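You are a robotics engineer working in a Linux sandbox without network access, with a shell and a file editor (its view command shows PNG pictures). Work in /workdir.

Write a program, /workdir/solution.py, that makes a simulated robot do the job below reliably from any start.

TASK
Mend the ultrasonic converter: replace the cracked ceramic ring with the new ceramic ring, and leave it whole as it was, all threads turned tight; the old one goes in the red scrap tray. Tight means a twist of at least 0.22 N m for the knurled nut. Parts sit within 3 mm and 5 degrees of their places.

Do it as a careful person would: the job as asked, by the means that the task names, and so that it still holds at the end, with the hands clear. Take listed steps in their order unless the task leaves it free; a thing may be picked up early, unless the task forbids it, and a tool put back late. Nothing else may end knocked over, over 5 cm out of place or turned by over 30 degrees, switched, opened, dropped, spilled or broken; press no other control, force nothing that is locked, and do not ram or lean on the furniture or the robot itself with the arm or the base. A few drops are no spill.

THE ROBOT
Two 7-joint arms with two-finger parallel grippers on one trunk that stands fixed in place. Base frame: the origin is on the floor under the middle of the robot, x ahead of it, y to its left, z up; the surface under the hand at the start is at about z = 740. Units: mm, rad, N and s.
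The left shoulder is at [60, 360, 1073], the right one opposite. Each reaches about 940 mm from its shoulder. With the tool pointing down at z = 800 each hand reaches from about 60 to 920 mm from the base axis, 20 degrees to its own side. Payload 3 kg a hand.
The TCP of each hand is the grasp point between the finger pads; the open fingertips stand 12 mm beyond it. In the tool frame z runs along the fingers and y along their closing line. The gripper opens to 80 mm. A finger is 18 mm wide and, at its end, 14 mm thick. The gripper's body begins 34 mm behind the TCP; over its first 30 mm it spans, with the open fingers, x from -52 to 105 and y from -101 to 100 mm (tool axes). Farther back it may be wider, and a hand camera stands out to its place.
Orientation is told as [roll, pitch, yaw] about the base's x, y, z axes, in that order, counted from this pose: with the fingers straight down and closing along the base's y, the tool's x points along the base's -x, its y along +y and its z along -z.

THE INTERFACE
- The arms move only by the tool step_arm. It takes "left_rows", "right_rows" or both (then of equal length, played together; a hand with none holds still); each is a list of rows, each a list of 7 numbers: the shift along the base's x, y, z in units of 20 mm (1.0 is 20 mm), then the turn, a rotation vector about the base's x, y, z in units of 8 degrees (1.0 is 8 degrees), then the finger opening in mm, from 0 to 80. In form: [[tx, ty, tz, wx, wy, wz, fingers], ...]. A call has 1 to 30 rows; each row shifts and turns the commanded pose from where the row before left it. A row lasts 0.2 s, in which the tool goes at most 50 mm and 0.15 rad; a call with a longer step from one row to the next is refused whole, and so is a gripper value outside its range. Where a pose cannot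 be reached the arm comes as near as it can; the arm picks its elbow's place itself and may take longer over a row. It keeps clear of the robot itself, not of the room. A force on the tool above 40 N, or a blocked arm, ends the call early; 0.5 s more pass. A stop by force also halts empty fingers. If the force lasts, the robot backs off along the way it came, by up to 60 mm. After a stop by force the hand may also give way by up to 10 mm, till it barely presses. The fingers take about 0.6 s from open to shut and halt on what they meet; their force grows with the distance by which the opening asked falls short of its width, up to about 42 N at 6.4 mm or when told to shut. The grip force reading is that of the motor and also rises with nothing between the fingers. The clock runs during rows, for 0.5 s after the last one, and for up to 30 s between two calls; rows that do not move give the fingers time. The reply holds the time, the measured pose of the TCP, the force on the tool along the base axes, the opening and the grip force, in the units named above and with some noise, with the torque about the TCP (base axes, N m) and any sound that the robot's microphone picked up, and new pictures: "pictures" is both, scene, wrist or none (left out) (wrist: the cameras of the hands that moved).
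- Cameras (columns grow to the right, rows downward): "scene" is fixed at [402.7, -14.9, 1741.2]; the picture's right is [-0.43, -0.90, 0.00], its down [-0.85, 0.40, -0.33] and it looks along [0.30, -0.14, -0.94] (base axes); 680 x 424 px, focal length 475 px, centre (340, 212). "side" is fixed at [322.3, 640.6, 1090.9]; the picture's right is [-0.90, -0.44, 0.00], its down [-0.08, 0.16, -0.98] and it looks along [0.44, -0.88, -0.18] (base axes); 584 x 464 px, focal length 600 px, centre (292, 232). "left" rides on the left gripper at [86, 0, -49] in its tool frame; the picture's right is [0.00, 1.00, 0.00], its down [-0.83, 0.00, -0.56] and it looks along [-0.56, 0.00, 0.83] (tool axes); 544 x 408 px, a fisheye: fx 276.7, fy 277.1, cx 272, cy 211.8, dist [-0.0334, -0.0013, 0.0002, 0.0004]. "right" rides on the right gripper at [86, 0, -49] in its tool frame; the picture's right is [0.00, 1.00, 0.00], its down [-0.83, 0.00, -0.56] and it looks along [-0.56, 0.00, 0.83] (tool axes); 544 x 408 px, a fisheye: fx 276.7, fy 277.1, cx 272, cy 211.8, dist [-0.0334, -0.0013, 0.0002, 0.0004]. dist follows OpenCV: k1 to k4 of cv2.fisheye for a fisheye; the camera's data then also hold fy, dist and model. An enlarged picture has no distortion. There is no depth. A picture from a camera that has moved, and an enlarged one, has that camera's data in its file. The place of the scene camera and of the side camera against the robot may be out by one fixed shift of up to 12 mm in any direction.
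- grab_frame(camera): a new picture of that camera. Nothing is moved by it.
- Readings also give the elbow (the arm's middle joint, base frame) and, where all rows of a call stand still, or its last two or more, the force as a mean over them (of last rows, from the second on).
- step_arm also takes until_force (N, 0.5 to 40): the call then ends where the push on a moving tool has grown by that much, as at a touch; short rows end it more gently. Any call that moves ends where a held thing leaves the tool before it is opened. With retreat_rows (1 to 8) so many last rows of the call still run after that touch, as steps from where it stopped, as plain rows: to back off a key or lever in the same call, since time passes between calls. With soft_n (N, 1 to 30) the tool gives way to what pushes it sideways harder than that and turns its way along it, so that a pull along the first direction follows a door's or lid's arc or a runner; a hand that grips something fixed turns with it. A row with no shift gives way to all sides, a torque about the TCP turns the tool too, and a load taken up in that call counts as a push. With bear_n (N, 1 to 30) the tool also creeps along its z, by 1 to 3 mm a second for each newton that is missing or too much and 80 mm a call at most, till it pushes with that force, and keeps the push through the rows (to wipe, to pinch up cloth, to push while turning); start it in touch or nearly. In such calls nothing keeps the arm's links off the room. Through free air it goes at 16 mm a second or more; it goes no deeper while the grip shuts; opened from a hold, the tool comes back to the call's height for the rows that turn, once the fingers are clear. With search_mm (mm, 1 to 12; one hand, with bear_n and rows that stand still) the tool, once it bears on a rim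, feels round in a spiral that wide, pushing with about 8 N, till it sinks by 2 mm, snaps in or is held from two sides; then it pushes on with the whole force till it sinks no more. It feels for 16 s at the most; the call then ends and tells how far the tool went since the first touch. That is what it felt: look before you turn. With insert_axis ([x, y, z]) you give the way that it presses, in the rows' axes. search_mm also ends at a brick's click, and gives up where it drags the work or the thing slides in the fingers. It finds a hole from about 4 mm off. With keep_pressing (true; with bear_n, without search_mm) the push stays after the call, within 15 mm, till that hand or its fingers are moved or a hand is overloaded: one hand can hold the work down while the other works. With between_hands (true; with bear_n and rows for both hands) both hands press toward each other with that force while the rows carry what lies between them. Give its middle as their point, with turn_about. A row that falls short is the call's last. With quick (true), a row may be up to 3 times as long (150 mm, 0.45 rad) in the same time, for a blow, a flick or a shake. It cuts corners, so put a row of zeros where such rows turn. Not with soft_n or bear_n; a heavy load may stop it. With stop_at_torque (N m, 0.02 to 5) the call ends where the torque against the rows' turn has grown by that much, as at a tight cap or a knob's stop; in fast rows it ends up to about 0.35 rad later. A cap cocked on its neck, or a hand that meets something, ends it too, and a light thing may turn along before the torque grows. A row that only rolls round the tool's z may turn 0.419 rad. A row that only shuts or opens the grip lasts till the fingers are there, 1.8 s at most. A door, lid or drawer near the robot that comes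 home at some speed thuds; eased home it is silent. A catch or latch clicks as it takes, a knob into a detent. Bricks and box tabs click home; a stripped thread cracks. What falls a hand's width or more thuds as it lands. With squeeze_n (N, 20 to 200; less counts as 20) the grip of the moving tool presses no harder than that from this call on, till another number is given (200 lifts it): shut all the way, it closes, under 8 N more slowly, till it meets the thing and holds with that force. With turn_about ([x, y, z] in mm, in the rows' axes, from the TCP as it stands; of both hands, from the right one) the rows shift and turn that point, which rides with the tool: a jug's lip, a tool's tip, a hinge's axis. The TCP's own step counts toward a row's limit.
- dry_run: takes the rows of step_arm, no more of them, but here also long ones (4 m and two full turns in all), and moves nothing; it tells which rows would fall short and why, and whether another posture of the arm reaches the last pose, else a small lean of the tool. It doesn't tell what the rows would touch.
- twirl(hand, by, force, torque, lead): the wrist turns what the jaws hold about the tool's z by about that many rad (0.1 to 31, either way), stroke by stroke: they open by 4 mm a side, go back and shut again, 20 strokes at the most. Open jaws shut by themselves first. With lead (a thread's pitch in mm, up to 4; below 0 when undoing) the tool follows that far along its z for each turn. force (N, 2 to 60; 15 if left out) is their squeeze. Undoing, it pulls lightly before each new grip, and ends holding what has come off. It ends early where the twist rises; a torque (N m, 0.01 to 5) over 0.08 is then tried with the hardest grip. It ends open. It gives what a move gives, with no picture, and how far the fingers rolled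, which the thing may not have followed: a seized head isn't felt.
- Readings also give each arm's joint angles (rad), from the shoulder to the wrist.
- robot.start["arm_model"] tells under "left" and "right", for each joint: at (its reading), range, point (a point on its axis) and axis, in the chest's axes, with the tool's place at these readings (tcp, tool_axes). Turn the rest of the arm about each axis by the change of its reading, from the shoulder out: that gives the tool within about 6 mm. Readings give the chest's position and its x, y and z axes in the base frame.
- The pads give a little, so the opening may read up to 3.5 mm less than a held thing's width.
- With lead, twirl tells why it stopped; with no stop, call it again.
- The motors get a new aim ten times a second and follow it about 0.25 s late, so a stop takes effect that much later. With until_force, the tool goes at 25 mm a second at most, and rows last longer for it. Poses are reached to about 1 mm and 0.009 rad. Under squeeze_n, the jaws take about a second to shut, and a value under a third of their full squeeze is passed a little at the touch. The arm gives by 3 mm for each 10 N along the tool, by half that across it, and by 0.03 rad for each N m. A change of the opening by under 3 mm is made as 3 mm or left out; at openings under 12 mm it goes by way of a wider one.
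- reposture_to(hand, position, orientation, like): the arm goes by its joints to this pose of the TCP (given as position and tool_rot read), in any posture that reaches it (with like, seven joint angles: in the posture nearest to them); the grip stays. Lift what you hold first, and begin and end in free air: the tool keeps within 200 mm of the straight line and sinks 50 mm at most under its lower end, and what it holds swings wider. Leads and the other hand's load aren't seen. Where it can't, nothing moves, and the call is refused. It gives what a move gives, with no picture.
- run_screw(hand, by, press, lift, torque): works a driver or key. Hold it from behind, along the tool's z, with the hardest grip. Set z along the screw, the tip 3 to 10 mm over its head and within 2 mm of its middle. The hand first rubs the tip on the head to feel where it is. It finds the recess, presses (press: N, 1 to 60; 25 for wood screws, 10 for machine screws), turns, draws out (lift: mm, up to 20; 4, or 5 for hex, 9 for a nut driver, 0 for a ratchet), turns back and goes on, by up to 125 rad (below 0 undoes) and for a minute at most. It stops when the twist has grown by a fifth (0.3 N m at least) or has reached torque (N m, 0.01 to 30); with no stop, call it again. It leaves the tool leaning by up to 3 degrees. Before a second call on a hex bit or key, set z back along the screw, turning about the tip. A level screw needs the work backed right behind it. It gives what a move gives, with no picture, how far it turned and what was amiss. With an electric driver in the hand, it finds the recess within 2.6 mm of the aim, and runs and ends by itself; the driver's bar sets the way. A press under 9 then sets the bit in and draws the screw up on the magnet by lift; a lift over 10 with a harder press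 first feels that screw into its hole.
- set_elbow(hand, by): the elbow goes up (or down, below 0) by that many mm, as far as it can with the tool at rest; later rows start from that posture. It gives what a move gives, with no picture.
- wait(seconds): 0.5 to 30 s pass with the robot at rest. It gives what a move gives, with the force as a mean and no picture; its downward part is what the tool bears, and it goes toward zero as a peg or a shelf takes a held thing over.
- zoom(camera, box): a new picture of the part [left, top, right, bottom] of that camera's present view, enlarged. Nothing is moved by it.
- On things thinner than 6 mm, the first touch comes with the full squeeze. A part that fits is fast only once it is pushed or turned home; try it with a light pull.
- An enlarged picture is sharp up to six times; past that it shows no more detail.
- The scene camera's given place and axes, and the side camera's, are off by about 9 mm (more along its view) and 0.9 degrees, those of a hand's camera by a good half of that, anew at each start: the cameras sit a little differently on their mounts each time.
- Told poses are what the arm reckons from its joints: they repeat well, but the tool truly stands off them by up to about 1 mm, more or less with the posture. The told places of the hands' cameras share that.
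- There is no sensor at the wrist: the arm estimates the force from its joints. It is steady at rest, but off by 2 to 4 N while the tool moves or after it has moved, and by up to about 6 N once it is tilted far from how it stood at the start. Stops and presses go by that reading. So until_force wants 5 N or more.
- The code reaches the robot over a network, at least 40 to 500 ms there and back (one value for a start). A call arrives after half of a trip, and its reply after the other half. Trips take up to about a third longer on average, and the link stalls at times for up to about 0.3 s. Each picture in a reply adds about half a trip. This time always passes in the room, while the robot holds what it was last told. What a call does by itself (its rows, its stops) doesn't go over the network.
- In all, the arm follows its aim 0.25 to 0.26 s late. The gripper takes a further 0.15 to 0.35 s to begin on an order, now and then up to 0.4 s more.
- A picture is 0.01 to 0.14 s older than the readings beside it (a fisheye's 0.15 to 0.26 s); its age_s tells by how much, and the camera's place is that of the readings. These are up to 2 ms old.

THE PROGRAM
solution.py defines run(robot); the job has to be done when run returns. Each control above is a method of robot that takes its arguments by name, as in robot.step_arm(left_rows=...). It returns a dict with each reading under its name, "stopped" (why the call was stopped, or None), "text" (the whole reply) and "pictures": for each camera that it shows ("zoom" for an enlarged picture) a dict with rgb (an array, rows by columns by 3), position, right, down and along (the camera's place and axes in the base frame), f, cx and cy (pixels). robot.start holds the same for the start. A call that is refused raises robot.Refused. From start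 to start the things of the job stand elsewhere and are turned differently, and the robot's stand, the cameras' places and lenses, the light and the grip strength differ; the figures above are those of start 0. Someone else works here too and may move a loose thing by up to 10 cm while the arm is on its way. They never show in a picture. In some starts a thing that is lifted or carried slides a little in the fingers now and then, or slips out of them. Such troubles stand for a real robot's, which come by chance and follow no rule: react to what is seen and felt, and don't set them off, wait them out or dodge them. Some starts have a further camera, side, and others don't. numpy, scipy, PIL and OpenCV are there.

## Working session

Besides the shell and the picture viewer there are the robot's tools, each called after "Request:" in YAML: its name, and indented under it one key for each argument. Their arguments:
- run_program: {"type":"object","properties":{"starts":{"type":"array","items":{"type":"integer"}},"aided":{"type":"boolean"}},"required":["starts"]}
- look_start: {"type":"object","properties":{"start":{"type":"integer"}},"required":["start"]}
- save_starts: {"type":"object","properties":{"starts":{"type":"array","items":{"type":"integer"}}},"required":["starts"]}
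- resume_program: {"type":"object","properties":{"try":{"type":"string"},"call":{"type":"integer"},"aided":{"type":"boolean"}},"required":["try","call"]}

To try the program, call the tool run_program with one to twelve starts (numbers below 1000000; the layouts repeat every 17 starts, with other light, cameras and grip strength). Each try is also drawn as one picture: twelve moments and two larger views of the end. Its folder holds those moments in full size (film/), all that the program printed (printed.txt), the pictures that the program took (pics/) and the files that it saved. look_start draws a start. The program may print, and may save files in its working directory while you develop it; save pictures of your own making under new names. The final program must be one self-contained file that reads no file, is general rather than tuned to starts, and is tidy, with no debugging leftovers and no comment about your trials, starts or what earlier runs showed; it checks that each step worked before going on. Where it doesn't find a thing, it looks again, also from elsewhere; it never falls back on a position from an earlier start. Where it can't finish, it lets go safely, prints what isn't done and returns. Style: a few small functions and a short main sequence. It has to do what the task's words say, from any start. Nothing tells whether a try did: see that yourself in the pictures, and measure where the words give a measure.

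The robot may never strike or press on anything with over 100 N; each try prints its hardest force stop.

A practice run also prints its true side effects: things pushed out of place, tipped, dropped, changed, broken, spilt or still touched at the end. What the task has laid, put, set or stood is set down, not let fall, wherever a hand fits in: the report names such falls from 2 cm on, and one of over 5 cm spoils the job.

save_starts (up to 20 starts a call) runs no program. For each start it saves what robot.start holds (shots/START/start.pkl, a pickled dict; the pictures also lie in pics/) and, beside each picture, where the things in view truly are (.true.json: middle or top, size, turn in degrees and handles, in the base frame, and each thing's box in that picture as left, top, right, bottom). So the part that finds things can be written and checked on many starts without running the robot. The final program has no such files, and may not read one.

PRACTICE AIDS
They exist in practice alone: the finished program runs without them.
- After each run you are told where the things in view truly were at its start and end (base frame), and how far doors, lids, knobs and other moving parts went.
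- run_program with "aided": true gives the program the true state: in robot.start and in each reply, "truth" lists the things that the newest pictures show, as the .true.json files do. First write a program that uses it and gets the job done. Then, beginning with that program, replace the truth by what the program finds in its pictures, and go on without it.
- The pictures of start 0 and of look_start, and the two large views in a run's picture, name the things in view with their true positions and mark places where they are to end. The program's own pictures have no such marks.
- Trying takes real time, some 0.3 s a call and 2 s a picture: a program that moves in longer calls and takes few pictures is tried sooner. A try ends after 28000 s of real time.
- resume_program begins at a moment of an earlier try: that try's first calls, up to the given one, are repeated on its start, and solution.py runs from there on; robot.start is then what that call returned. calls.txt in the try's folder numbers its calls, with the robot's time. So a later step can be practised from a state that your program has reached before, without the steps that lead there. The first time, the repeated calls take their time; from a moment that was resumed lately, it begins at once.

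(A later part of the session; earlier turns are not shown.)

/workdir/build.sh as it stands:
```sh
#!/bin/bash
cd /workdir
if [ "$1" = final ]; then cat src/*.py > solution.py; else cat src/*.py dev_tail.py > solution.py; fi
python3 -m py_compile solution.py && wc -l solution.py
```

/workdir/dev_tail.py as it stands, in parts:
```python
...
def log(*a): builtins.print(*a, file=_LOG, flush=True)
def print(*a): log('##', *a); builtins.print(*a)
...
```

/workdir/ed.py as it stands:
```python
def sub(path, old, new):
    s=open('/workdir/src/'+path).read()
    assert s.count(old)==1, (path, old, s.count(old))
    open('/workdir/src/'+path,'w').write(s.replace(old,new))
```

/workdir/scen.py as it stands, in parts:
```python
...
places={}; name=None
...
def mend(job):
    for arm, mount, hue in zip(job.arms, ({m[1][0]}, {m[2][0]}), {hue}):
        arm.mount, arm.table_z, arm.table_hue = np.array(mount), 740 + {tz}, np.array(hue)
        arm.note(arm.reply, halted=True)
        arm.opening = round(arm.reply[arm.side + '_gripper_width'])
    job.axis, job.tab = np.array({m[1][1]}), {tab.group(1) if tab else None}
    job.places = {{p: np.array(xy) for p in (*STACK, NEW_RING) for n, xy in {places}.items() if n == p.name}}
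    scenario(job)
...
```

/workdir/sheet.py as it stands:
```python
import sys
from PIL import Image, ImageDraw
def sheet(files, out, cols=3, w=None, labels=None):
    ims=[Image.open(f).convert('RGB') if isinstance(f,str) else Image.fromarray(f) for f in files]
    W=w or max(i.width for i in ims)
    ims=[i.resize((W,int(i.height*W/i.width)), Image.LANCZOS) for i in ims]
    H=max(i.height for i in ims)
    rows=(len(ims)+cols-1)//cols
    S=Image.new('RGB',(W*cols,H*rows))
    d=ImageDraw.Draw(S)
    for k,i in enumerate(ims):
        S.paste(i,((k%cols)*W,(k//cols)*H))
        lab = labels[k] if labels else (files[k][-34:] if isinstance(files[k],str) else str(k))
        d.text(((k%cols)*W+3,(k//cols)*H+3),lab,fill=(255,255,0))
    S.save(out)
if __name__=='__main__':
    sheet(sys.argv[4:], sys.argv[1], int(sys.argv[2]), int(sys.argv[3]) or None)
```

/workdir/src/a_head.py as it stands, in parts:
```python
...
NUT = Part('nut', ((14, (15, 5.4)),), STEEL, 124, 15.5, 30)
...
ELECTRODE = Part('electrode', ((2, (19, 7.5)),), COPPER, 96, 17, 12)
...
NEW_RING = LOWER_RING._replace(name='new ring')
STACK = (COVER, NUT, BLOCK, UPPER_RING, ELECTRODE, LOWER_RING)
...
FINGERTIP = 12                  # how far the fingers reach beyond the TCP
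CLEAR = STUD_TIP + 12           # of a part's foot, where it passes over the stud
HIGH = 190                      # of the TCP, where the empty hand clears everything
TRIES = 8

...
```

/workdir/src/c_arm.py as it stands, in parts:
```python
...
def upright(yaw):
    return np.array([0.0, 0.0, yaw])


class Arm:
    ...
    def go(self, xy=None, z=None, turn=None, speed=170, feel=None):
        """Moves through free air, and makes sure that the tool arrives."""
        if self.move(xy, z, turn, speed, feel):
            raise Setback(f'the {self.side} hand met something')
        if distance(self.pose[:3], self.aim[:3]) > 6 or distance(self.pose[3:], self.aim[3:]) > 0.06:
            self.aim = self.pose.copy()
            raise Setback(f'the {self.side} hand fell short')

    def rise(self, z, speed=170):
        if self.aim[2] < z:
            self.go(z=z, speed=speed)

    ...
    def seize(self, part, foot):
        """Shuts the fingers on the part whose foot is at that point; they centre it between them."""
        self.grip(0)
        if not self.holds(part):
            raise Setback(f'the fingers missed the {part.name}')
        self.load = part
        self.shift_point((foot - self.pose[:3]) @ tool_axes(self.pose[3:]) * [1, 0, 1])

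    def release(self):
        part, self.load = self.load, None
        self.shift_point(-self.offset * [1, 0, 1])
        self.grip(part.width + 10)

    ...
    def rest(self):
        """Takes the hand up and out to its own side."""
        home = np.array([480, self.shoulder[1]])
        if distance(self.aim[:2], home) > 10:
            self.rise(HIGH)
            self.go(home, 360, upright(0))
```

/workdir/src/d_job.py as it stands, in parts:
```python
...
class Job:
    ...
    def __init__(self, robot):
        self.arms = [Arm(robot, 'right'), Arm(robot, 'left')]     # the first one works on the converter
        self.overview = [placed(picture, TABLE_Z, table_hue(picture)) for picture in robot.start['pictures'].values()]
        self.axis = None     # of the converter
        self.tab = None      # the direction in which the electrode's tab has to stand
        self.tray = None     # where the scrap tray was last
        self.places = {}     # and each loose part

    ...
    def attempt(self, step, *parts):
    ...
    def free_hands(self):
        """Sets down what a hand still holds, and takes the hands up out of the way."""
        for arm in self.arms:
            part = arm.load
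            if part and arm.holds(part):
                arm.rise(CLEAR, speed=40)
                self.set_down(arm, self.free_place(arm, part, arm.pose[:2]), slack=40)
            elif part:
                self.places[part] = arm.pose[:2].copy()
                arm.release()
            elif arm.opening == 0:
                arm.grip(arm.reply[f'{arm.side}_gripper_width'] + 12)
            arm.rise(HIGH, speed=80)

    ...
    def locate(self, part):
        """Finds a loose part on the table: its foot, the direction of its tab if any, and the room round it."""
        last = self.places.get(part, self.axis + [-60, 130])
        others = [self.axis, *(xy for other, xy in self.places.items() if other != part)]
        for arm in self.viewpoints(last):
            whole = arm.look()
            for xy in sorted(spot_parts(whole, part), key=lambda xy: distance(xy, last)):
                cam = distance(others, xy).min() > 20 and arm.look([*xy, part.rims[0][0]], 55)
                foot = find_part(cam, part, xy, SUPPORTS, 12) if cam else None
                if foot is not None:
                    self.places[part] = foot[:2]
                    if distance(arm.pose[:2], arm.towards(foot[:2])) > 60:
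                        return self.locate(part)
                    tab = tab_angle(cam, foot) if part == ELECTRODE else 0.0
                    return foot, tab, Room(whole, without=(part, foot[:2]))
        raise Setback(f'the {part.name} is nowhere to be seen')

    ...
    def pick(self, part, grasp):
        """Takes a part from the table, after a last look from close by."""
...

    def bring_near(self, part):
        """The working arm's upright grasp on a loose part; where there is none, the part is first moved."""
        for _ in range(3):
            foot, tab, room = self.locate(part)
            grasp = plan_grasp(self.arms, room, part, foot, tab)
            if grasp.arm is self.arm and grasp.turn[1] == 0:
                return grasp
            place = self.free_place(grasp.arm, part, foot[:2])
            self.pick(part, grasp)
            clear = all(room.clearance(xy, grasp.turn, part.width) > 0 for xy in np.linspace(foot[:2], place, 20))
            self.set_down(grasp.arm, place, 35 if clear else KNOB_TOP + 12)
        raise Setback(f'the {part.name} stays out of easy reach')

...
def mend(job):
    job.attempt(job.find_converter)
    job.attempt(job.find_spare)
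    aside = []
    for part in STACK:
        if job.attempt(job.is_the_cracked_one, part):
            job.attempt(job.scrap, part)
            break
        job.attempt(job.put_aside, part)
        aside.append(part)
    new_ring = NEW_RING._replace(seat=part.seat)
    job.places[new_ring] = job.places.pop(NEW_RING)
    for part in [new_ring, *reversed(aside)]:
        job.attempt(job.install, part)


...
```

```bash
cd /workdir && grep -h -B3 "slipped from" runs/0{2,1}*_start*/log.txt | grep "left the tool" | cut -c1-150; grep -c "slipped from" runs/02*_start*/log.txt
```

```text
       102 t=172 r step_ 7x->0  p=[770.1, -61.4, 220.7] r=[-0.1, -0.2, 0.1] F=[-1.7, -0.7, 0.2] w=0.0/37.0 stopped in row 7 (right hand): the held thi
       118 t=198 r step_ 5x->0  p=[610.7, -60.6, 243.0] r=[0.2, -0.3, 0.0] F=[-1.8, -0.5, 1.7] w=0.0/36.4 stopped in row 5 (right hand): the held thin
       310 t=685 r step_ 5x->0  p=[589.8, -409.7, 144.3] r=[0.0, 0.1, -0.8] F=[0.4, -3.5, -0.5] w=0.0/33.1 stopped in row 5 (right hand): the held thi
       164 t=443 r step_ 30x->0 {'until_force': 8} p=[800.0, -341.9, 135.3] r=[0.0, 0.0, 0.0] F=[-1.4, -0.4, 0.3] w=0.0/31.7 stopped in row 7 (right h
       334 t=737 r step_ 2x->0  p=[610.4, 182.2, 30.1] r=[0.0, 0.1, 0.3] F=[0.0, 1.5, -0.7] w=0.0/34.6 stopped in row 2 (right hand): the held thing l
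       112 t=354 r step_ 29x->0  p=[830.1, -343.3, 169.7] r=[0.2, 0.1, 5.3] F=[0.5, -0.7, -0.1] w=0.0/21.8 stopped in row 29 (right hand): the held th
       134 t=389 r step_ 2x->0  p=[770.9, -59.1, 153.7] r=[0.2, -0.1, -0.3] F=[-0.4, 0.1, -1.4] w=26.6/0.0 stopped in row 2 (right hand): the held thi
       168 t=428 r step_ 10x->0  p=[699.5, -176.8, 170.0] r=[0.2, -0.4, 0.0] F=[0.4, 1.4, -1.8] w=0.0/28.6 stopped in row 5 (right hand): the held thi
       233 t=534 r step_ 11x->0  p=[745.6, -400.5, 170.5] r=[0.1, 0.2, 0.1] F=[1.5, 0.4, -2.0] w=0.0/31.8 stopped in row 11 (right hand): the held thi
       300 t=633 r step_ 5x->0  p=[658.0, 89.7, 129.2] r=[0.0, -0.1, 0.0] F=[1.7, -1.6, -2.2] w=0.0/31.2 stopped in row 4 (right hand): the held thing
       348 t=704 r step_ 11x->0 {'until_force': 8} p=[744.7, -59.7, 127.0] r=[0.0, 0.1, 180.0] F=[0.7, -0.2, -0.7] w=0.0/31.9 stopped in row 10 (right
       165 t=454 r step_ 9x->0  p=[829.0, -299.7, 168.2] r=[0.2, -0.1, -0.3] F=[-0.3, -0.9, -1.3] w=0.0/23.8 stopped in row 9 (right hand): the held t
       316 t=724 r step_ 2x->0  p=[606.5, -318.7, 30.4] r=[0.0, -0.1, -1.8] F=[-0.8, -0.4, -1.8] w=0.0/35.2 stopped in row 2 (right hand): the held th
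       415 t=888 r step_ 5x->0  p=[610.0, -228.9, 113.8] r=[0.1, -0.1, 0.1] F=[-1.3, 1.0, -0.4] w=0.0/34.9 stopped in row 4 (right hand): the held thi
       331 t=725 r step_ 5x->0  p=[789.5, -390.3, 129.6] r=[0.0, -0.3, 0.2] F=[-1.5, -0.9, -0.5] w=0.0/31.5 stopped in row 4 (right hand): the held th
       451 t=1088 r step_ 5x->0  p=[608.9, -61.1, 244.1] r=[-0.1, 0.0, 0.0] F=[0.3, 0.0, -1.5] w=0.0/27.5 stopped in row 5 (right hand): the held thin
runs/020_start13/log.txt:0
runs/021_start0/log.txt:0
runs/021_start4/log.txt:0
runs/022_start0/log.txt:0
runs/022_start4/log.txt:0
runs/023_start1/log.txt:2
runs/023_start10/log.txt:0
runs/023_start11/log.txt:0
runs/023_start12/log.txt:0
runs/023_start13/log.txt:0
runs/023_start16/log.txt:0
runs/023_start2/log.txt:0
runs/023_start3/log.txt:0
runs/023_start4/log.txt:1
runs/023_start6/log.txt:0
runs/023_start7/log.txt:1
runs/023_start8/log.txt:0
runs/024_start18/log.txt:1
runs/024_start19/log.txt:0
runs/024_start20/log.txt:0
runs/024_start21/log.txt:0
runs/024_start22/log.txt:0
runs/024_start23/log.txt:0
runs/024_start24/log.txt:0
runs/024_start25/log.txt:0
runs/024_start26/log.txt:0
runs/024_start31/log.txt:2
runs/024_start32/log.txt:0
runs/024_start33/log.txt:0
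runs/025_start20/log.txt:0
runs/026_start20/log.txt:0
runs/027_start27/log.txt:0
runs/027_start28/log.txt:0
runs/027_start29/log.txt:0
runs/027_start30/log.txt:0
runs/027_start35/log.txt:0
runs/027_start36/log.txt:4
runs/027_start37/log.txt:3
runs/027_start38/log.txt:0
runs/027_start39/log.txt:2
runs/027_start40/log.txt:0
runs/027_start50/log.txt:0
runs/027_start51/log.txt:0
```

```bash
cd /workdir && sed -n 405,470p runs/027_start29/log.txt | grep -v "zoom$" | cut -c1-230; ls runs/027_start29/pics | tail -60 | tr '\n' ' '
```

```text
       237 t=548 r step_ 1x->48 {'pictures': 'wrist'} p=[708.3, -251.3, 219.8] r=[0.1, 0.0, -0.2] F=[-0.8, -0.1, 1.8] w=47.7/0.1   
           true ring 664,-63 z0 y-67 | electrode 818,-370 z0 y-178 | ring 610,-321 z0 y-89 | block 610,-211 z0 y-90 | nut 631,-130 z0 y86 | cover 640,69 z0 y-90 | cracked 708,-251 z4 y-89 | tray 710,-250 z0 y-90
=== fit_foot ((8, (19, 7.5))) [708.8, -251.8] -> (0.95, [708.8, -251.6, 4.0]) 0.1s
== locate -> ([708.8, -251.6, 4.0], 0.0, .) 
>> find_tray
       239 t=549 r step_ 1x->48  p=[708.3, -251.3, 219.8] r=[0.1, 0.0, -0.2] F=[-0.8, -0.1, 1.7] w=47.7/0.0   
       240 t=550 r step_ 1x->48 {'pictures': 'wrist'} p=[708.3, -251.3, 219.8] r=[0.1, 0.0, -0.2] F=[-0.9, -0.1, 1.8] w=47.7/0.1   
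=== spot_tray -> [708.8, -251.8] 0.0s
== find_tray -> ([708.8, -251.8], .) 
> install new ring
>> bring_near new ring
>>> locate new ring
       241 t=552 r step_ 6x->48  p=[664.7, -64.6, 220.3] r=[-0.1, 0.0, -0.3] F=[1.3, -0.7, -0.8] w=47.7/0.0   
       242 t=553 r step_ 1x->48 {'pictures': 'wrist'} p=[664.4, -64.1, 220.2] r=[0.1, 0.0, -0.2] F=[1.5, -0.7, -1.0] w=47.7/0.1   
==== spot_parts new ring -> ([610.1, -320.8], [664.1, -64.8], [710.1, -253.8]) 0.2s
       243 t=554 r step_ 1x->48 {'pictures': 'wrist'} p=[664.4, -64.1, 220.2] r=[0.1, 0.0, -0.2] F=[1.5, -0.7, -0.9] w=47.7/0.0   
           true ring 664,-63 z0 y-67 | electrode 818,-370 z0 y-178 | ring 610,-321 z0 y-89 | block 610,-211 z0 y-90 | nut 631,-130 z0 y86 | cover 640,69 z0 y-90 | cracked 708,-251 z4 y-89 | tray 710,-250 z0 y-90
==== fit_foot ((8, (19, 7.5))) [664.1, -64.8] -> (0.98, [664.8, -64.1, 0.0]) 0.1s
=== locate -> ([664.8, -64.1, 0.0], 0.0, .) 
=== plan_grasp (right, left) new ring -> Grasp(right [664.8, -64.1, 0.0] [664.8, -64.1, 14.5] [0.0, 0.0, 0.0]) 0.1s
== bring_near -> Grasp(right [664.8, -64.1, 0.0] [664.8, -64.1, 14.5] [0.0, 0.0, 0.0]) 
>> pick new ring Grasp(right [664.8, -64.1, 0.0] [664.8, -64.1, 14.5] [0.0, 0.0, 0.0])
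       245 t=556 r step_ 1x->48  p=[664.8, -63.7, 190.2] r=[0.1, 0.0, -0.2] F=[-0.3, 1.1, 1.8] w=47.7/0.1   
       246 t=557 r step_ 1x->54  p=[664.7, -63.7, 189.9] r=[0.1, 0.1, 0.3] F=[0.2, 0.9, 1.7] w=53.6/0.1   
       247 t=564 r step_ 29x->54 {'until_force': 8} p=[665.2, -63.8, 51.4] r=[0.1, 0.0, 0.3] F=[-1.0, 0.7, 2.5] w=53.6/0.1   
       248 t=564 r step_ 1x->54 {'pictures': 'wrist'} p=[665.1, -63.9, 51.4] r=[0.1, 0.1, 0.3] F=[-0.9, 0.8, 2.5] w=53.6/0.1   
           true ring 675,21 z0 y-67 | electrode 818,-370 z0 y-178 | block 610,-211 z0 y-90 | nut 631,-130 z0 y86 | cover 640,69 z0 y-90 | cracked 708,-251 z4 y-89 | tray 710,-250 z0 y-90
=== fit_foot ((8, (19, 7.5))) [664.8, -64.1] -> (0.03, [671.5, -56.2, 10.0]) 0.1s
## Setback: the new ring is no longer where it was
       250 t=567 r step_ 9x->54  p=[665.4, -64.4, 190.7] r=[0.1, 0.1, 0.3] F=[-0.2, 0.1, -0.3] w=53.6/0.0   
> install new ring
>> bring_near new ring
>>> locate new ring
       251 t=568 r step_ 1x->54  p=[665.1, -64.1, 220.4] r=[-0.3, -0.2, -0.2] F=[-0.5, 0.8, -1.4] w=53.6/0.0   
       252 t=569 r step_ 1x->54 {'pictures': 'wrist'} p=[665.1, -64.0, 220.4] r=[-0.3, -0.3, -0.2] F=[-0.6, 0.7, -0.7] w=53.6/0.0   
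==== spot_parts new ring -> ([610.2, -320.3], [675.2, 19.7], [709.2, -254.3]) 0.2s
       253 t=570 r step_ 1x->54 {'pictures': 'wrist'} p=[665.1, -64.0, 220.3] r=[-0.3, -0.2, -0.2] F=[-0.5, 0.6, -0.8] w=53.6/0.0   
           true ring 675,21 z0 y-67 | electrode 818,-370 z0 y-178 | ring 610,-321 z0 y-89 | block 610,-211 z0 y-90 | nut 631,-130 z0 y86 | cover 640,69 z0 y-90 | cracked 708,-251 z4 y-89 | tray 710,-250 z0 y-90
==== fit_foot ((8, (19, 7.5))) [675.2, 19.7] -> (0.98, [675.7, 20.7, 0.0]) 0.1s
>>>> locate new ring
       255 t=571 r step_ 3x->54  p=[676.2, 20.4, 219.8] r=[-0.1, 0.2, -0.3] F=[0.2, -0.6, -1.8] w=53.6/0.0   
       256 t=572 r step_ 1x->54 {'pictures': 'wrist'} p=[675.8, 20.9, 220.3] r=[0.1, 0.2, -0.2] F=[0.4, -0.4, -1.1] w=53.6/0.1   
===== spot_parts new ring -> ([610.1, -319.0], [675.1, 20.0], [709.1, -255.0]) 0.2s
       257 t=573 r step_ 1x->54 {'pictures': 'wrist'} p=[675.8, 20.9, 220.4] r=[0.1, 0.2, -0.2] F=[0.4, -0.3, -1.0] w=53.6/0.0   
           true ring 675,21 z0 y-67 | electrode 818,-370 z0 y-178 | ring 610,-321 z0 y-89 | block 610,-211 z0 y-90 | nut 631,-130 z0 y86 | cover 640,69 z0 y-90 | cracked 708,-251 z4 y-89 | tray 710,-250 z0 y-90
===== fit_foot ((8, (19, 7.5))) [675.1, 20.0] -> (0.98, [675.5, 20.5, 0.0]) 0.1s
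==== locate -> ([675.5, 20.5, 0.0], 0.0, .) 
=== locate -> ([675.5, 20.5, 0.0], 0.0, .) 
=== plan_grasp (right, left) new ring -> Grasp(right [675.5, 20.5, 0.0] [675.5, 20.5, 14.5] [0.0, 0.0, -60.0]) 0.1s
== bring_near -> Grasp(right [675.5, 20.5, 0.0] [675.5, 20.5, 14.5] [0.0, 0.0, -60.0]) 
>> pick new ring Grasp(right [675.5, 20.5, 0.0] [675.5, 20.5, 14.5] [0.0, 0.0, -60.0])
       259 t=575 r step_ 1x->54  p=[674.7, 20.9, 190.5] r=[-0.3, -0.2, 0.3] F=[-0.4, 1.2, 1.1] w=53.6/0.1   
       260 t=577 r step_ 8x->54  p=[675.7, 20.7, 190.3] r=[-0.1, 0.1, -60.2] F=[-0.7, -0.5, 1.1] w=53.6/0.1   
       261 t=583 r step_ 29x->54 {'until_force': 8} p=[676.3, 20.3, 50.5] r=[-0.1, 0.1, -60.0] F=[0.4, -1.2, 1.2] w=53.6/0.0   
       262 t=584 r step_ 1x->54 {'pictures': 'wrist'} p=[676.3, 20.3, 50.7] r=[-0.1, 0.1, -60.0] F=[0.6, -1.3, 1.1] w=53.6/0.1   
           true ring 675,21 z0 y-67 | cover 640,69 z0 y-90 | tray 710,-250 z0 y-90
=== fit_foot ((8, (19, 7.5))) [675.5, 20.5] -> (0.15, [667.9, 14.7, 10.0]) 0.0s
## Setback: the new ring is no longer where it was
       264 t=587 r step_ 9x->54  p=[676.0, 20.7, 191.8] r=[-0.1, 0.1, -60.0] F=[-0.1, -1.0, 1.0] w=53.6/0.0   
> install new ring
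300_right.json 300_right.png 301_right.json 301_right.png 302_zoom.json 302_zoom.png 307_right.json 307_right.png 308_zoom.json 308_zoom.png 311_right.json 311_right.png 312_right.json 312_right.png 313_zoom.json 313_zoom.png 317_right.json 317_right.png 318_zoom.json 318_zoom.png 323_right.json 323_right.png 324_right.json 324_right.png 325_zoom.json 325_zoom.png 330_right.json 330_right.png 331_zoom.json 331_zoom.png 334_right.json 334_right.png 335_right.json 335_right.png 336_zoom.json 336_zoom.png 340_right.json 340_right.png 341_zoom.json 341_zoom.png 344_right.json 344_right.png 345_right.json 345_right.png 346_zoom.json 346_zoom.png 351_right.json 351_right.png 352_zoom.json 352_zoom.png 357_right.json 357_right.png 358_right.json 358_right.png 359_zoom.json 359_zoom.png 363_right.json 363_right.png 364_zoom.json 364_zoom.png 
```

```bash
cd /workdir && mkdir -p v && ls runs/027_start29/pics/*.png | sed -n '/28[0-9]_\|29[0-9]_/p' | tr '\n' ' '; python3 sheet.py v/a.png 3 544 $(ls runs/027_start29/pics/*.png | sed -n '/28[0-9]_\|29[0-9]_/p' | tail -6)
```

```text
runs/027_start29/pics/281_right.png runs/027_start29/pics/282_zoom.png runs/027_start29/pics/286_right.png runs/027_start29/pics/287_right.png runs/027_start29/pics/288_zoom.png runs/027_start29/pics/290_right.png runs/027_start29/pics/291_right.png runs/027_start29/pics/292_zoom.png runs/027_start29/pics/296_right.png runs/027_start29/pics/297_zoom.png 
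```

View /workdir/v/a.png

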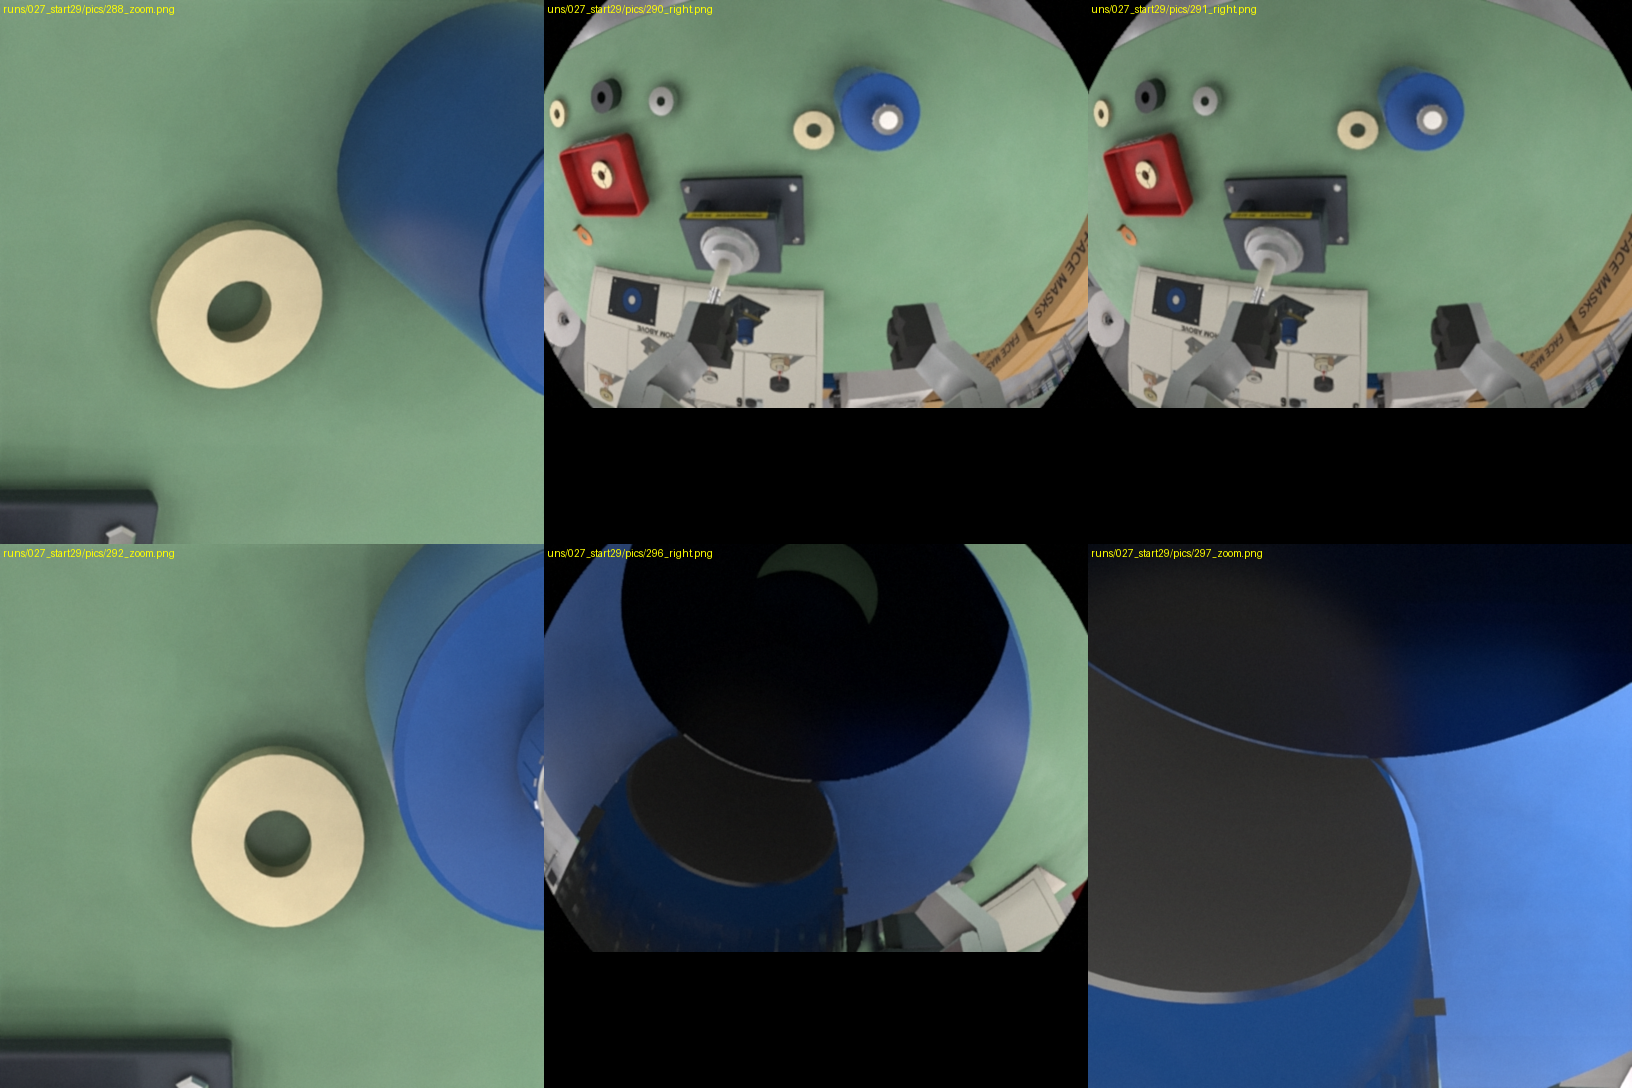

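```bash
cd /workdir && cp -r src src_bak_027 && cat ed.py scen/offset.py && python3 - <<'E'
import re,glob
for part,grip in (('nut',15.5),('back block',17),('electrode',17),('upper ring',14.5),('new ring',14.5),('cover',91.5)):
    out=[]
    for f in sorted(glob.glob('runs/02[347]_*/log.txt')):
        T=open(f).read()
        tz=float(re.search(r'touch_knob -> ([-0-9.]+)',T).group(1))
        for m in re.finditer(r'>> put_on %s\n(.*?)>> confirm'%part,T,re.S):
            ls=[l for l in m.group(1).split('\n') if 'until_force' in l]
            if 'Setback' in m.group(1) or not ls: continue
            z=float(re.search(r'p=\[.*?, .*?, (.*?)\]',ls[-1]).group(1))
            out.append(round(z-tz-grip,1))
    print(part,sorted(out))
E
```

```text
def sub(path, old, new):
    s=open('/workdir/src/'+path).read()
    assert s.count(old)==1, (path, old, s.count(old))
    open('/workdir/src/'+path,'w').write(s.replace(old,new))
def scenario(job):
    put_on = Job.put_on
    done = set()
    def bad(self, part):
        axis = self.axis
        if part not in done:
            done.add(part)
            self.axis = axis + ([-2.8, 1.7] if len(done) % 2 else [2.6, -2.0])
        try: put_on(self, part)
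        finally: self.axis = axis
    Job.put_on = bad
    for part in [NEW_RING, ELECTRODE, UPPER_RING, BLOCK, NUT, COVER]:
        job.attempt(job.install, part)
nut [132.5, 132.8, 132.9, 133.0, 133.0, 133.1, 133.1, 133.2, 133.2, 133.6]
back block [105.6, 105.6, 105.7, 105.9, 106.0, 106.1, 106.1, 106.5, 106.6, 106.9, 110.5]
electrode [95.4, 95.6, 95.8, 95.8, 95.9, 96.0, 96.1, 96.2, 96.2, 96.2]
upper ring [97.5, 97.6, 97.6, 97.9, 98.0, 98.0, 98.1, 98.1, 98.2, 98.3]
new ring [90.7, 90.8, 90.8, 90.9, 90.9, 91.0, 91.0, 91.0, 91.0, 91.1]
cover [72.8, 72.9, 73.0, 73.1, 73.1, 73.2, 73.4, 73.7, 73.8]
```

```bash
cd /workdir && python3 - <<'E'
from ed import sub
import re
# places keyed by name
s=open('src/d_job.py').read()
s=s.replace("self.places[part]","self.places[part.name]").replace("self.places.get(part,","self.places.get(part.name,")
s=s.replace("for other, xy in self.places.items() if other != part)","for name, xy in self.places.items() if name != part.name)")
s=s.replace("""    new_ring = NEW_RING._replace(seat=part.seat)
    job.places[new_ring] = job.places.pop(NEW_RING)
    for part in [new_ring, *reversed(aside)]:""","""    for part in [NEW_RING._replace(seat=part.seat), *reversed(aside)]:""")
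s=s.replace("self.places = {}     # and each loose part","self.places = {}     # and each loose part, by name")
open('src/d_job.py','w').write(s)
sub('d_job.py','''    def bring_near(self, part):''','''    def turn_over(self, giver):
        """Passes a part to the other hand, which comes from the opposite side and so holds it the other way up."""
        part, taker = giver.load, self.arms[giver is self.arm]
        taken = part._replace(width=2 * part.rims[0][1][0])     # by the rim, where the giver's fingers are not
        taker.opening = taken.width + 18
        meeting = np.array([self.axis[0] - 170, 0])
        for arm, twist in ((taker, np.pi / 4 if part == ELECTRODE else -np.pi / 4), (giver, np.pi / 4)):
            side = np.sign(arm.shoulder[1])
            arm.rise(CLEAR)
            arm.go(meeting + [0, side * 250], HANDOVER, [-side * np.pi / 2, twist, 0])
        away = np.array([0, np.sign(taker.shoulder[1])])
        giver.go(meeting)
        taker.go(meeting + 40 * away)
        taker.go(meeting - 2 * away, speed=15, feel=8)
        taker.seize(taken, taker.pose[:3] - [*(FINGERTIP * away), 0])
        giver.release()
        giver.go(giver.aim[:2] - 50 * away, speed=60)
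        giver.rest()
        taker.go(turn=upright(0))

    def bring_near(self, part):''')
sub('a_head.py',"TRIES = 8","HANDOVER = 250                  # of the hands, where they lie level\nTRIES = 8")
s=open('scen.py').read()
s=s.replace("job.places = {{p: np.array(xy) for p in (*STACK, NEW_RING) for n, xy in {places}.items() if n == p.name}}","job.places = {{n: np.array(xy) for n, xy in {places}.items()}}")
open('scen.py','w').write(s)
E
cat > scen/flip_e.py <<'E'
def scenario(job):
    job.free_hands()
    def turn(part):
        g = job.bring_near(part)
        job.pick(part, g)
        job.turn_over(g.arm)
        job.free_hands()
    turn(ELECTRODE)
    job.locate(ELECTRODE)
    turn(NUT)
    job.locate(NUT)
E
python3 scen.py runs/027_start36 330 scen/flip_e.py
```

```text
965 solution.py
{'new ring': [659.7, 97.4], 'cover': [608.9, -60.9], 'nut': [627.2, 160.6], 'back block': [695.0, -98.8], 'upper ring': [607.4, -329.4], 'electrode': [761.8, -414.7], 'lower ring': [708.1, -250.9]}
```

Request:
resume_program:
  try: "027_start36"
  call: 330
  aided: true

```text
start 36: the program ran to its end; ended at 701 s after 18 calls; force stops 0; side effects: none; picture: runs/028_start36/film.png
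truly, at the start (base frame, mm): ceramic ring middle [739.0, 91.0, 744.0], turned 44.0 degrees; converter cover middle [770.0, -60.0, 859.0], turned -90.0 degrees; red scrap tray top [710.0, -250.0, 744.0], turned -90.0 degrees; scrap tray middle [710.0, -250.0, 755.0], turned -90.0 degrees
truly, at the end (base frame, mm): ceramic ring middle [771.0, -60.0, 832.0], turned 45.0 degrees; copper electrode middle [719.0, -404.0, 753.0], turned -175.0 degrees; ceramic ring middle [609.0, -330.0, 744.0], turned -91.0 degrees; steel back block middle [696.0, -99.0, 749.0], turned -103.0 degrees; knurled nut middle [629.0, 160.0, 747.0], turned 78.0 degrees; converter cover middle [610.0, -61.0, 787.0], turned -90.0 degrees; cracked ceramic ring middle [709.0, -251.0, 748.0], turned -89.0 degrees; red scrap tray top [710.0, -250.0, 744.0], turned -90.0 degrees; scrap tray middle [710.0, -250.0, 755.0], turned -90.0 degrees; leaflet middle [982.0, -120.0, 873.0], turned -102.0 degrees
CRASH rows[first:first + 30], **options) for first in range(0, len(rows), 30))
               ~~~~~~~~~^^^^^^^^^^^^^^^^^^^^^^^^^^^^^^^^^^^
  File "solution.py", line 350, in step
    raise Setback(f'the {self.load.name} slipped from the fingers')
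<run_path>.Setback: the electrode slipped from the fingers
```

```bash
cd /workdir && grep -v "zoom$" runs/028_start36/log.txt | cut -c1-230 | head -60
```

```text
         1 t=673 r step_ 1x->48  p=[768.8, -59.8, 191.2] r=[-0.3, 0.0, 0.0] F=[1.2, 0.3, -2.0] w=47.9/0.1   
> bring_near electrode
>> locate electrode
         2 t=676 r step_ 11x->48  p=[762.0, -415.0, 220.8] r=[0.1, 0.4, 0.2] F=[1.3, 0.6, -2.0] w=47.9/0.1   
         3 t=676 r step_ 1x->48 {'pictures': 'wrist'} p=[762.5, -415.4, 221.1] r=[0.0, 0.4, 0.1] F=[1.0, -0.4, -2.0] w=47.9/0.0   
=== spot_parts electrode -> ([763.9, -415.7]) 0.2s
         4 t=678 r step_ 1x->48 {'pictures': 'wrist'} p=[762.5, -415.4, 221.2] r=[0.0, 0.4, 0.1] F=[1.2, -0.1, -2.1] w=47.9/0.0   
           true ring 771,-60 z88 y45 | electrode 769,-417 z-15 y-21 TILT 159 | ring 609,-330 z0 y-91 | block 696,-99 z0 y-103 | cover 610,-61 z0 y-90 | cracked 709,-251 z4 y-89 | tray 710,-250 z0 y-90
=== fit_foot ((2, (19, 7.5))) [763.9, -415.7] -> (0.86, [761.8, -415.0, 10.0]) 0.1s
=== tab_angle [761.8, -415.0, 10.0] -> 5.95 0.2s
== locate -> ([761.8, -415.0, 10.0], 5.95, .) 
== plan_grasp (right, left) electrode -> Grasp(right [761.8, -415.0, 10.0] [784.2, -422.8, 27.0] [0.0, 0.0, -19.2]) 0.0s
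= bring_near -> Grasp(right [761.8, -415.0, 10.0] [784.2, -422.8, 27.0] [0.0, 0.0, -19.2]) 
> pick electrode Grasp(right [761.8, -415.0, 10.0] [784.2, -422.8, 27.0] [0.0, 0.0, -19.2])
         6 t=680 r step_ 2x->48  p=[784.2, -423.0, 192.0] r=[0.2, -0.1, 0.1] F=[0.2, -0.1, -0.9] w=47.9/0.1   
         7 t=681 r step_ 3x->28  p=[783.8, -422.5, 191.5] r=[-0.1, 0.0, -19.7] F=[0.7, 0.4, -0.4] w=28.1/0.0   
         8 t=687 r step_ 26x->28 {'until_force': 8} p=[784.6, -423.1, 63.6] r=[-0.2, 0.0, -19.0] F=[1.3, -0.9, -0.1] w=28.1/0.1   
         9 t=687 r step_ 1x->28 {'pictures': 'wrist'} p=[784.6, -423.1, 63.9] r=[-0.2, 0.0, -19.0] F=[1.3, -1.0, 0.1] w=28.1/0.1   
           true ring 771,-60 z88 y45 | electrode 769,-417 z-15 y-21 TILT 159 | cover 610,-61 z0 y-90 | cracked 709,-251 z4 y-89 | tray 710,-250 z0 y-90
== fit_foot ((2, (19, 7.5))) [761.8, -415.0] -> (0.69, [761.3, -414.2, 10.0]) 0.1s
== tab_angle [761.3, -414.2, 10.0] -> 5.92 0.2s
>> reach_for electrode Grasp(right [761.3, -414.2, 10.0] [783.4, -422.7, 27.0] [0.0, 0.0, -21.0])
        11 t=689 r step_ 1x->28  p=[783.8, -422.4, 64.5] r=[0.2, -0.1, -20.8] F=[1.6, -0.9, -0.4] w=28.1/0.0   
        12 t=690 r step_ 3x->28 {'until_force': 8} p=[783.1, -423.5, 53.2] r=[0.1, 0.0, -20.8] F=[1.2, -0.7, -1.0] w=28.1/0.1   
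        13 t=691 r step_ 3x->28 {'until_force': 8} p=[783.1, -423.3, 38.5] r=[0.1, 0.0, -21.3] F=[1.6, -0.8, -0.9] w=28.1/0.0   
        14 t=693 r step_ 5x->28 {'until_force': 5} p=[783.2, -422.4, 28.8] r=[0.1, 0.0, -21.3] F=[1.2, 0.1, -0.9] w=28.1/0.0   
        15 t=694 r step_ 1x->0  p=[783.1, -422.4, 28.5] r=[0.1, 0.0, -20.8] F=[1.1, 0.1, -1.2] w=10.9/41.2   
        16 t=695 r step_ 2x->0  p=[782.6, -422.6, 43.5] r=[0.1, 0.0, -20.8] F=[0.0, -0.2, -1.6] w=10.9/41.0   
> turn_over right
        17 t=699 l step_ 17x->56  p=[599.7, 250.4, 252.3] r=[-90.2, 45.1, -0.2] F=[-2.3, 1.7, 2.3] w=55.8/0.1   
        18 t=701 r step_ 4x->0  p=[783.6, -422.8, 171.1] r=[-0.4, 0.0, -21.3] F=[0.6, 0.3, -0.6] w=0.0/31.9 stopped in row 4 (right hand): the held thing left the tool; the commanded pose is now the measured one  ['heard: thud']
Traceback (most recent call last):
  File "solution.py", line 963, in run
    try: _run(Spy(robot))
         ~~~~^^^^^^^^^^^^
  File "solution.py", line 904, in run
    mend(job)
    ~~~~^^^^^
  File "solution.py", line 976, in mend
    scenario(job)
    ~~~~~~~~^^^^^
  File "solution.py", line 991, in scenario
    turn(ELECTRODE)
    ~~~~^^^^^^^^^^^
  File "solution.py", line 989, in turn
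    job.turn_over(g.arm)
    ~~~~~~~~~~~~~^^^^^^^
  File "solution.py", line 950, in g
    try: out = f(*a, **k)
               ~^^^^^^^^^
  File "solution.py", line 699, in turn_over
    arm.rise(CLEAR)
    ~~~~~~~~^^^^^^^
  File "solution.py", line 380, in rise
    self.go(z=z, speed=speed)
    ~~~~~~~^^^^^^^^^^^^^^^^^^
  File "solution.py", line 372, in go
    if self.move(xy, z, turn, speed, feel):
       ~~~~~~~~~^^^^^^^^^^^^^^^^^^^^^^^^^^
  File "solution.py", line 368, in move
```

```bash
cd /workdir && grep -n -B3 -A3 "^> install new ring" runs/027_start27/log.txt | cut -c1-200 | head -20
cat > scen/flip_e.py <<'E'
def scenario(job):
    def turn(part):
        g = job.bring_near(part)
        job.pick(part, g)
        job.turn_over(g.arm)
        job.free_hands()
    global TRIES
    TRIES = 2
    job.attempt(turn, ELECTRODE)
    job.locate(ELECTRODE)
    job.attempt(turn, NUT)
    job.locate(NUT)
E
```

```text
440-       260 t=647 r step_ 1x->48 {'pictures': 'wrist'} p=[706.4, -201.5, 220.4] r=[0.1, 0.3, 0.1] F=[0.4, 1.0, -0.4] w=47.7/0.1   
441-=== spot_tray -> [707.1, -200.7] 0.0s
442-== find_tray -> ([707.1, -200.7], .) 
443:> install new ring
444->> bring_near new ring
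445->>> locate new ring
446-       261 t=650 r step_ 10x->48  p=[652.0, 109.6, 220.5] r=[-0.1, 0.1, -0.5] F=[0.6, -0.6, -0.8] w=47.7/0.0   
```

```bash
cd /workdir && python3 scen.py runs/027_start27 260 scen/flip_e.py
```

```text
965 solution.py
{'new ring': [651.7, 109.1], 'cover': [608.8, -21.0], 'nut': [608.0, -180.9], 'back block': [608.6, 178.5], 'upper ring': [608.4, -270.5], 'electrode': [768.4, -350.0], 'lower ring': [707.3, -201.4]}
```

Request:
resume_program:
  try: "027_start27"
  call: 260
  aided: true

```text
start 27: the program ran to its end; ended at 714 s after 34 calls; force stops 0; side effects: conv tag is still touched; picture: runs/029_start27/film.png
truly, at the start (base frame, mm): ceramic ring middle [743.0, 110.0, 744.0], turned -167.0 degrees; converter cover middle [770.0, -10.0, 859.0], turned -90.0 degrees; red scrap tray top [710.0, -200.0, 744.0], turned -90.0 degrees; scrap tray middle [710.0, -200.0, 755.0], turned -90.0 degrees
truly, at the end (base frame, mm): ceramic ring middle [653.0, 109.0, 744.0], turned -167.0 degrees; copper electrode middle [598.0, -14.0, 1046.0], turned -180.0 degrees; ceramic ring middle [609.0, -270.0, 744.0], turned -89.0 degrees; steel back block middle [609.0, 179.0, 749.0], turned -90.0 degrees; knurled nut middle [609.0, -181.0, 747.0], turned 90.0 degrees; converter cover middle [610.0, -20.0, 787.0], turned -90.0 degrees; cracked ceramic ring middle [708.0, -201.0, 748.0], turned -89.0 degrees; red scrap tray top [710.0, -200.0, 744.0], turned -90.0 degrees; scrap tray middle [710.0, -200.0, 755.0], turned -90.0 degrees
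Setback: no room for the electrode
Setback: no room for the electrode
Not done: the job got no further than "turn electrode".
Setback: no room for the electrode
Setback: no room for the electrode
Not done: the hands could not be taken back.
```

```bash
cd /workdir && grep -v "zoom$" runs/029_start27/log.txt | cut -c1-200 | sed -n 22,70p; ls runs/029_start27/film runs/029_start27/pics
```

```text
        10 t=664 r step_ 2x->28  p=[746.1, -352.0, 55.8] r=[0.2, 0.0, 2.5] F=[1.1, 0.4, 0.1] w=27.7/0.1   
        11 t=665 r step_ 3x->28 {'until_force': 8} p=[746.7, -352.1, 43.2] r=[0.0, 0.1, 2.6] F=[0.0, -0.8, 1.0] w=27.7/0.2   
        12 t=667 r step_ 4x->28 {'until_force': 8} p=[746.8, -351.9, 28.0] r=[0.0, 0.1, 2.6] F=[-0.5, 0.7, 1.8] w=27.7/0.0   
        13 t=669 r step_ 5x->28 {'until_force': 5} p=[746.8, -352.1, 17.6] r=[0.0, 0.2, 2.6] F=[0.2, 0.6, 1.0] w=27.7/0.1   
        14 t=670 r step_ 1x->0  p=[746.8, -352.1, 17.8] r=[0.0, 0.1, 2.6] F=[0.2, 0.7, 1.0] w=11.1/43.6   
        15 t=672 r step_ 2x->0  p=[746.2, -351.6, 31.9] r=[0.0, 0.2, 2.6] F=[-0.2, 1.5, -2.6] w=11.1/42.5   
> turn_over right
        16 t=676 l step_ 17x->56  p=[598.5, 249.6, 250.5] r=[-89.5, 44.9, 0.3] F=[-0.8, 1.6, 0.8] w=55.9/0.1   
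        17 t=678 r step_ 5x->0  p=[746.6, -351.2, 170.7] r=[0.0, -0.1, 2.1] F=[-0.2, -0.2, 0.1] w=11.1/43.2   
        18 t=682 r step_ 18x->0  p=[582.3, -267.6, 267.4] r=[89.9, 45.1, -0.4] F=[2.7, -1.2, -1.3] w=11.1/43.5   
        19 t=684 r step_ 8x->0  p=[582.6, -16.4, 266.8] r=[90.0, 45.1, 0.0] F=[2.4, -1.4, -0.7] w=11.1/43.4   
        20 t=687 l step_ 7x->56  p=[598.4, 39.2, 250.2] r=[-89.8, 45.0, 0.2] F=[-0.6, 1.7, -0.4] w=55.9/0.0   
        21 t=690 l step_ 14x->56 {'until_force': 8} p=[598.1, -2.1, 250.0] r=[-90.3, 45.3, -0.1] F=[0.5, 2.2, 0.9] w=55.9/0.0   
        22 t=692 l step_ 1x->0  p=[599.0, -2.4, 249.9] r=[-90.8, 45.0, -0.4] F=[0.3, 0.7, 0.9] w=36.8/43.1   
        23 t=694 r step_ 1x->22  p=[582.5, -16.7, 266.8] r=[90.0, 45.1, 0.0] F=[1.8, -0.3, -0.5] w=22.3/0.0   
        24 t=695 r step_ 5x->22  p=[582.3, -67.4, 267.4] r=[90.0, 45.1, 0.0] F=[1.4, 0.8, -0.7] w=22.3/0.0   
        25 t=699 r step_ 17x->22  p=[480.6, -359.6, 361.1] r=[-0.2, 0.2, 0.3] F=[1.2, 0.6, -0.6] w=22.3/0.1   
        26 t=704 l step_ 17x->0  p=[599.4, -13.1, 263.2] r=[-0.1, -0.3, 0.1] F=[0.0, 1.7, -0.6] w=36.8/42.9   
> free_place left electrode [598.8, -13.1]
        27 t=705 l step_ 2x->0  p=[599.2, -13.7, 312.4] r=[0.1, 0.2, 0.1] F=[0.3, -0.1, -1.7] w=36.8/43.4   
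        28 t=706 l step_ 1x->0 {'pictures': 'wrist'} p=[599.2, -13.7, 312.0] r=[0.1, 0.2, 0.1] F=[0.1, 0.0, -1.7] w=36.8/42.8   
## Setback: no room for the electrode
> free_place left electrode [598.5, -13.7]
        29 t=707 l step_ 1x->0  p=[599.9, -14.3, 312.0] r=[0.1, 0.2, 0.1] F=[-0.2, 1.2, -1.0] w=36.8/42.8   
        30 t=708 l step_ 1x->0 {'pictures': 'wrist'} p=[599.9, -14.3, 312.0] r=[0.1, 0.2, 0.1] F=[-0.1, 1.1, -1.2] w=36.8/42.7   
## Setback: no room for the electrode
## Not done: the job got no further than "turn electrode".
> free_place left electrode [599.2, -14.3]
        31 t=710 l step_ 1x->0  p=[599.9, -14.3, 312.0] r=[0.1, 0.2, 0.1] F=[-0.2, 1.2, -1.0] w=36.8/43.1   
        32 t=711 l step_ 1x->0 {'pictures': 'wrist'} p=[599.9, -14.3, 312.0] r=[0.1, 0.2, 0.1] F=[-0.1, 1.1, -1.2] w=36.8/42.7   
## Setback: no room for the electrode
> free_place left electrode [599.2, -14.3]
        33 t=712 l step_ 1x->0  p=[599.8, -14.1, 312.0] r=[-0.2, -0.2, 0.1] F=[0.2, 0.7, -0.8] w=36.8/43.3   
        34 t=714 l step_ 1x->0 {'pictures': 'wrist'} p=[599.8, -14.2, 311.9] r=[-0.2, -0.2, 0.1] F=[0.1, 0.6, -0.9] w=36.8/43.2   
## Setback: no room for the electrode
## Not done: the hands could not be taken back.
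runs/029_start27/film:
00_0s.png
01_24s.png
02_48s.png
03_65s.png
04_87s.png
05_111s.png
06_137s.png
07_172s.png
08_408s.png
09_476s.png
10_589s.png
11_714s.png

runs/029_start27/pics:
300_right.json
300_right.png
302_right.json
302_right.png
303_right.json
303_right.png
304_zoom.json
304_zoom.png
309_right.json
309_right.png
310_zoom.json
310_zoom.png
330_left.json
330_left.png
332_left.json
332_left.png
334_left.json
334_left.png
336_left.json
336_left.png
```

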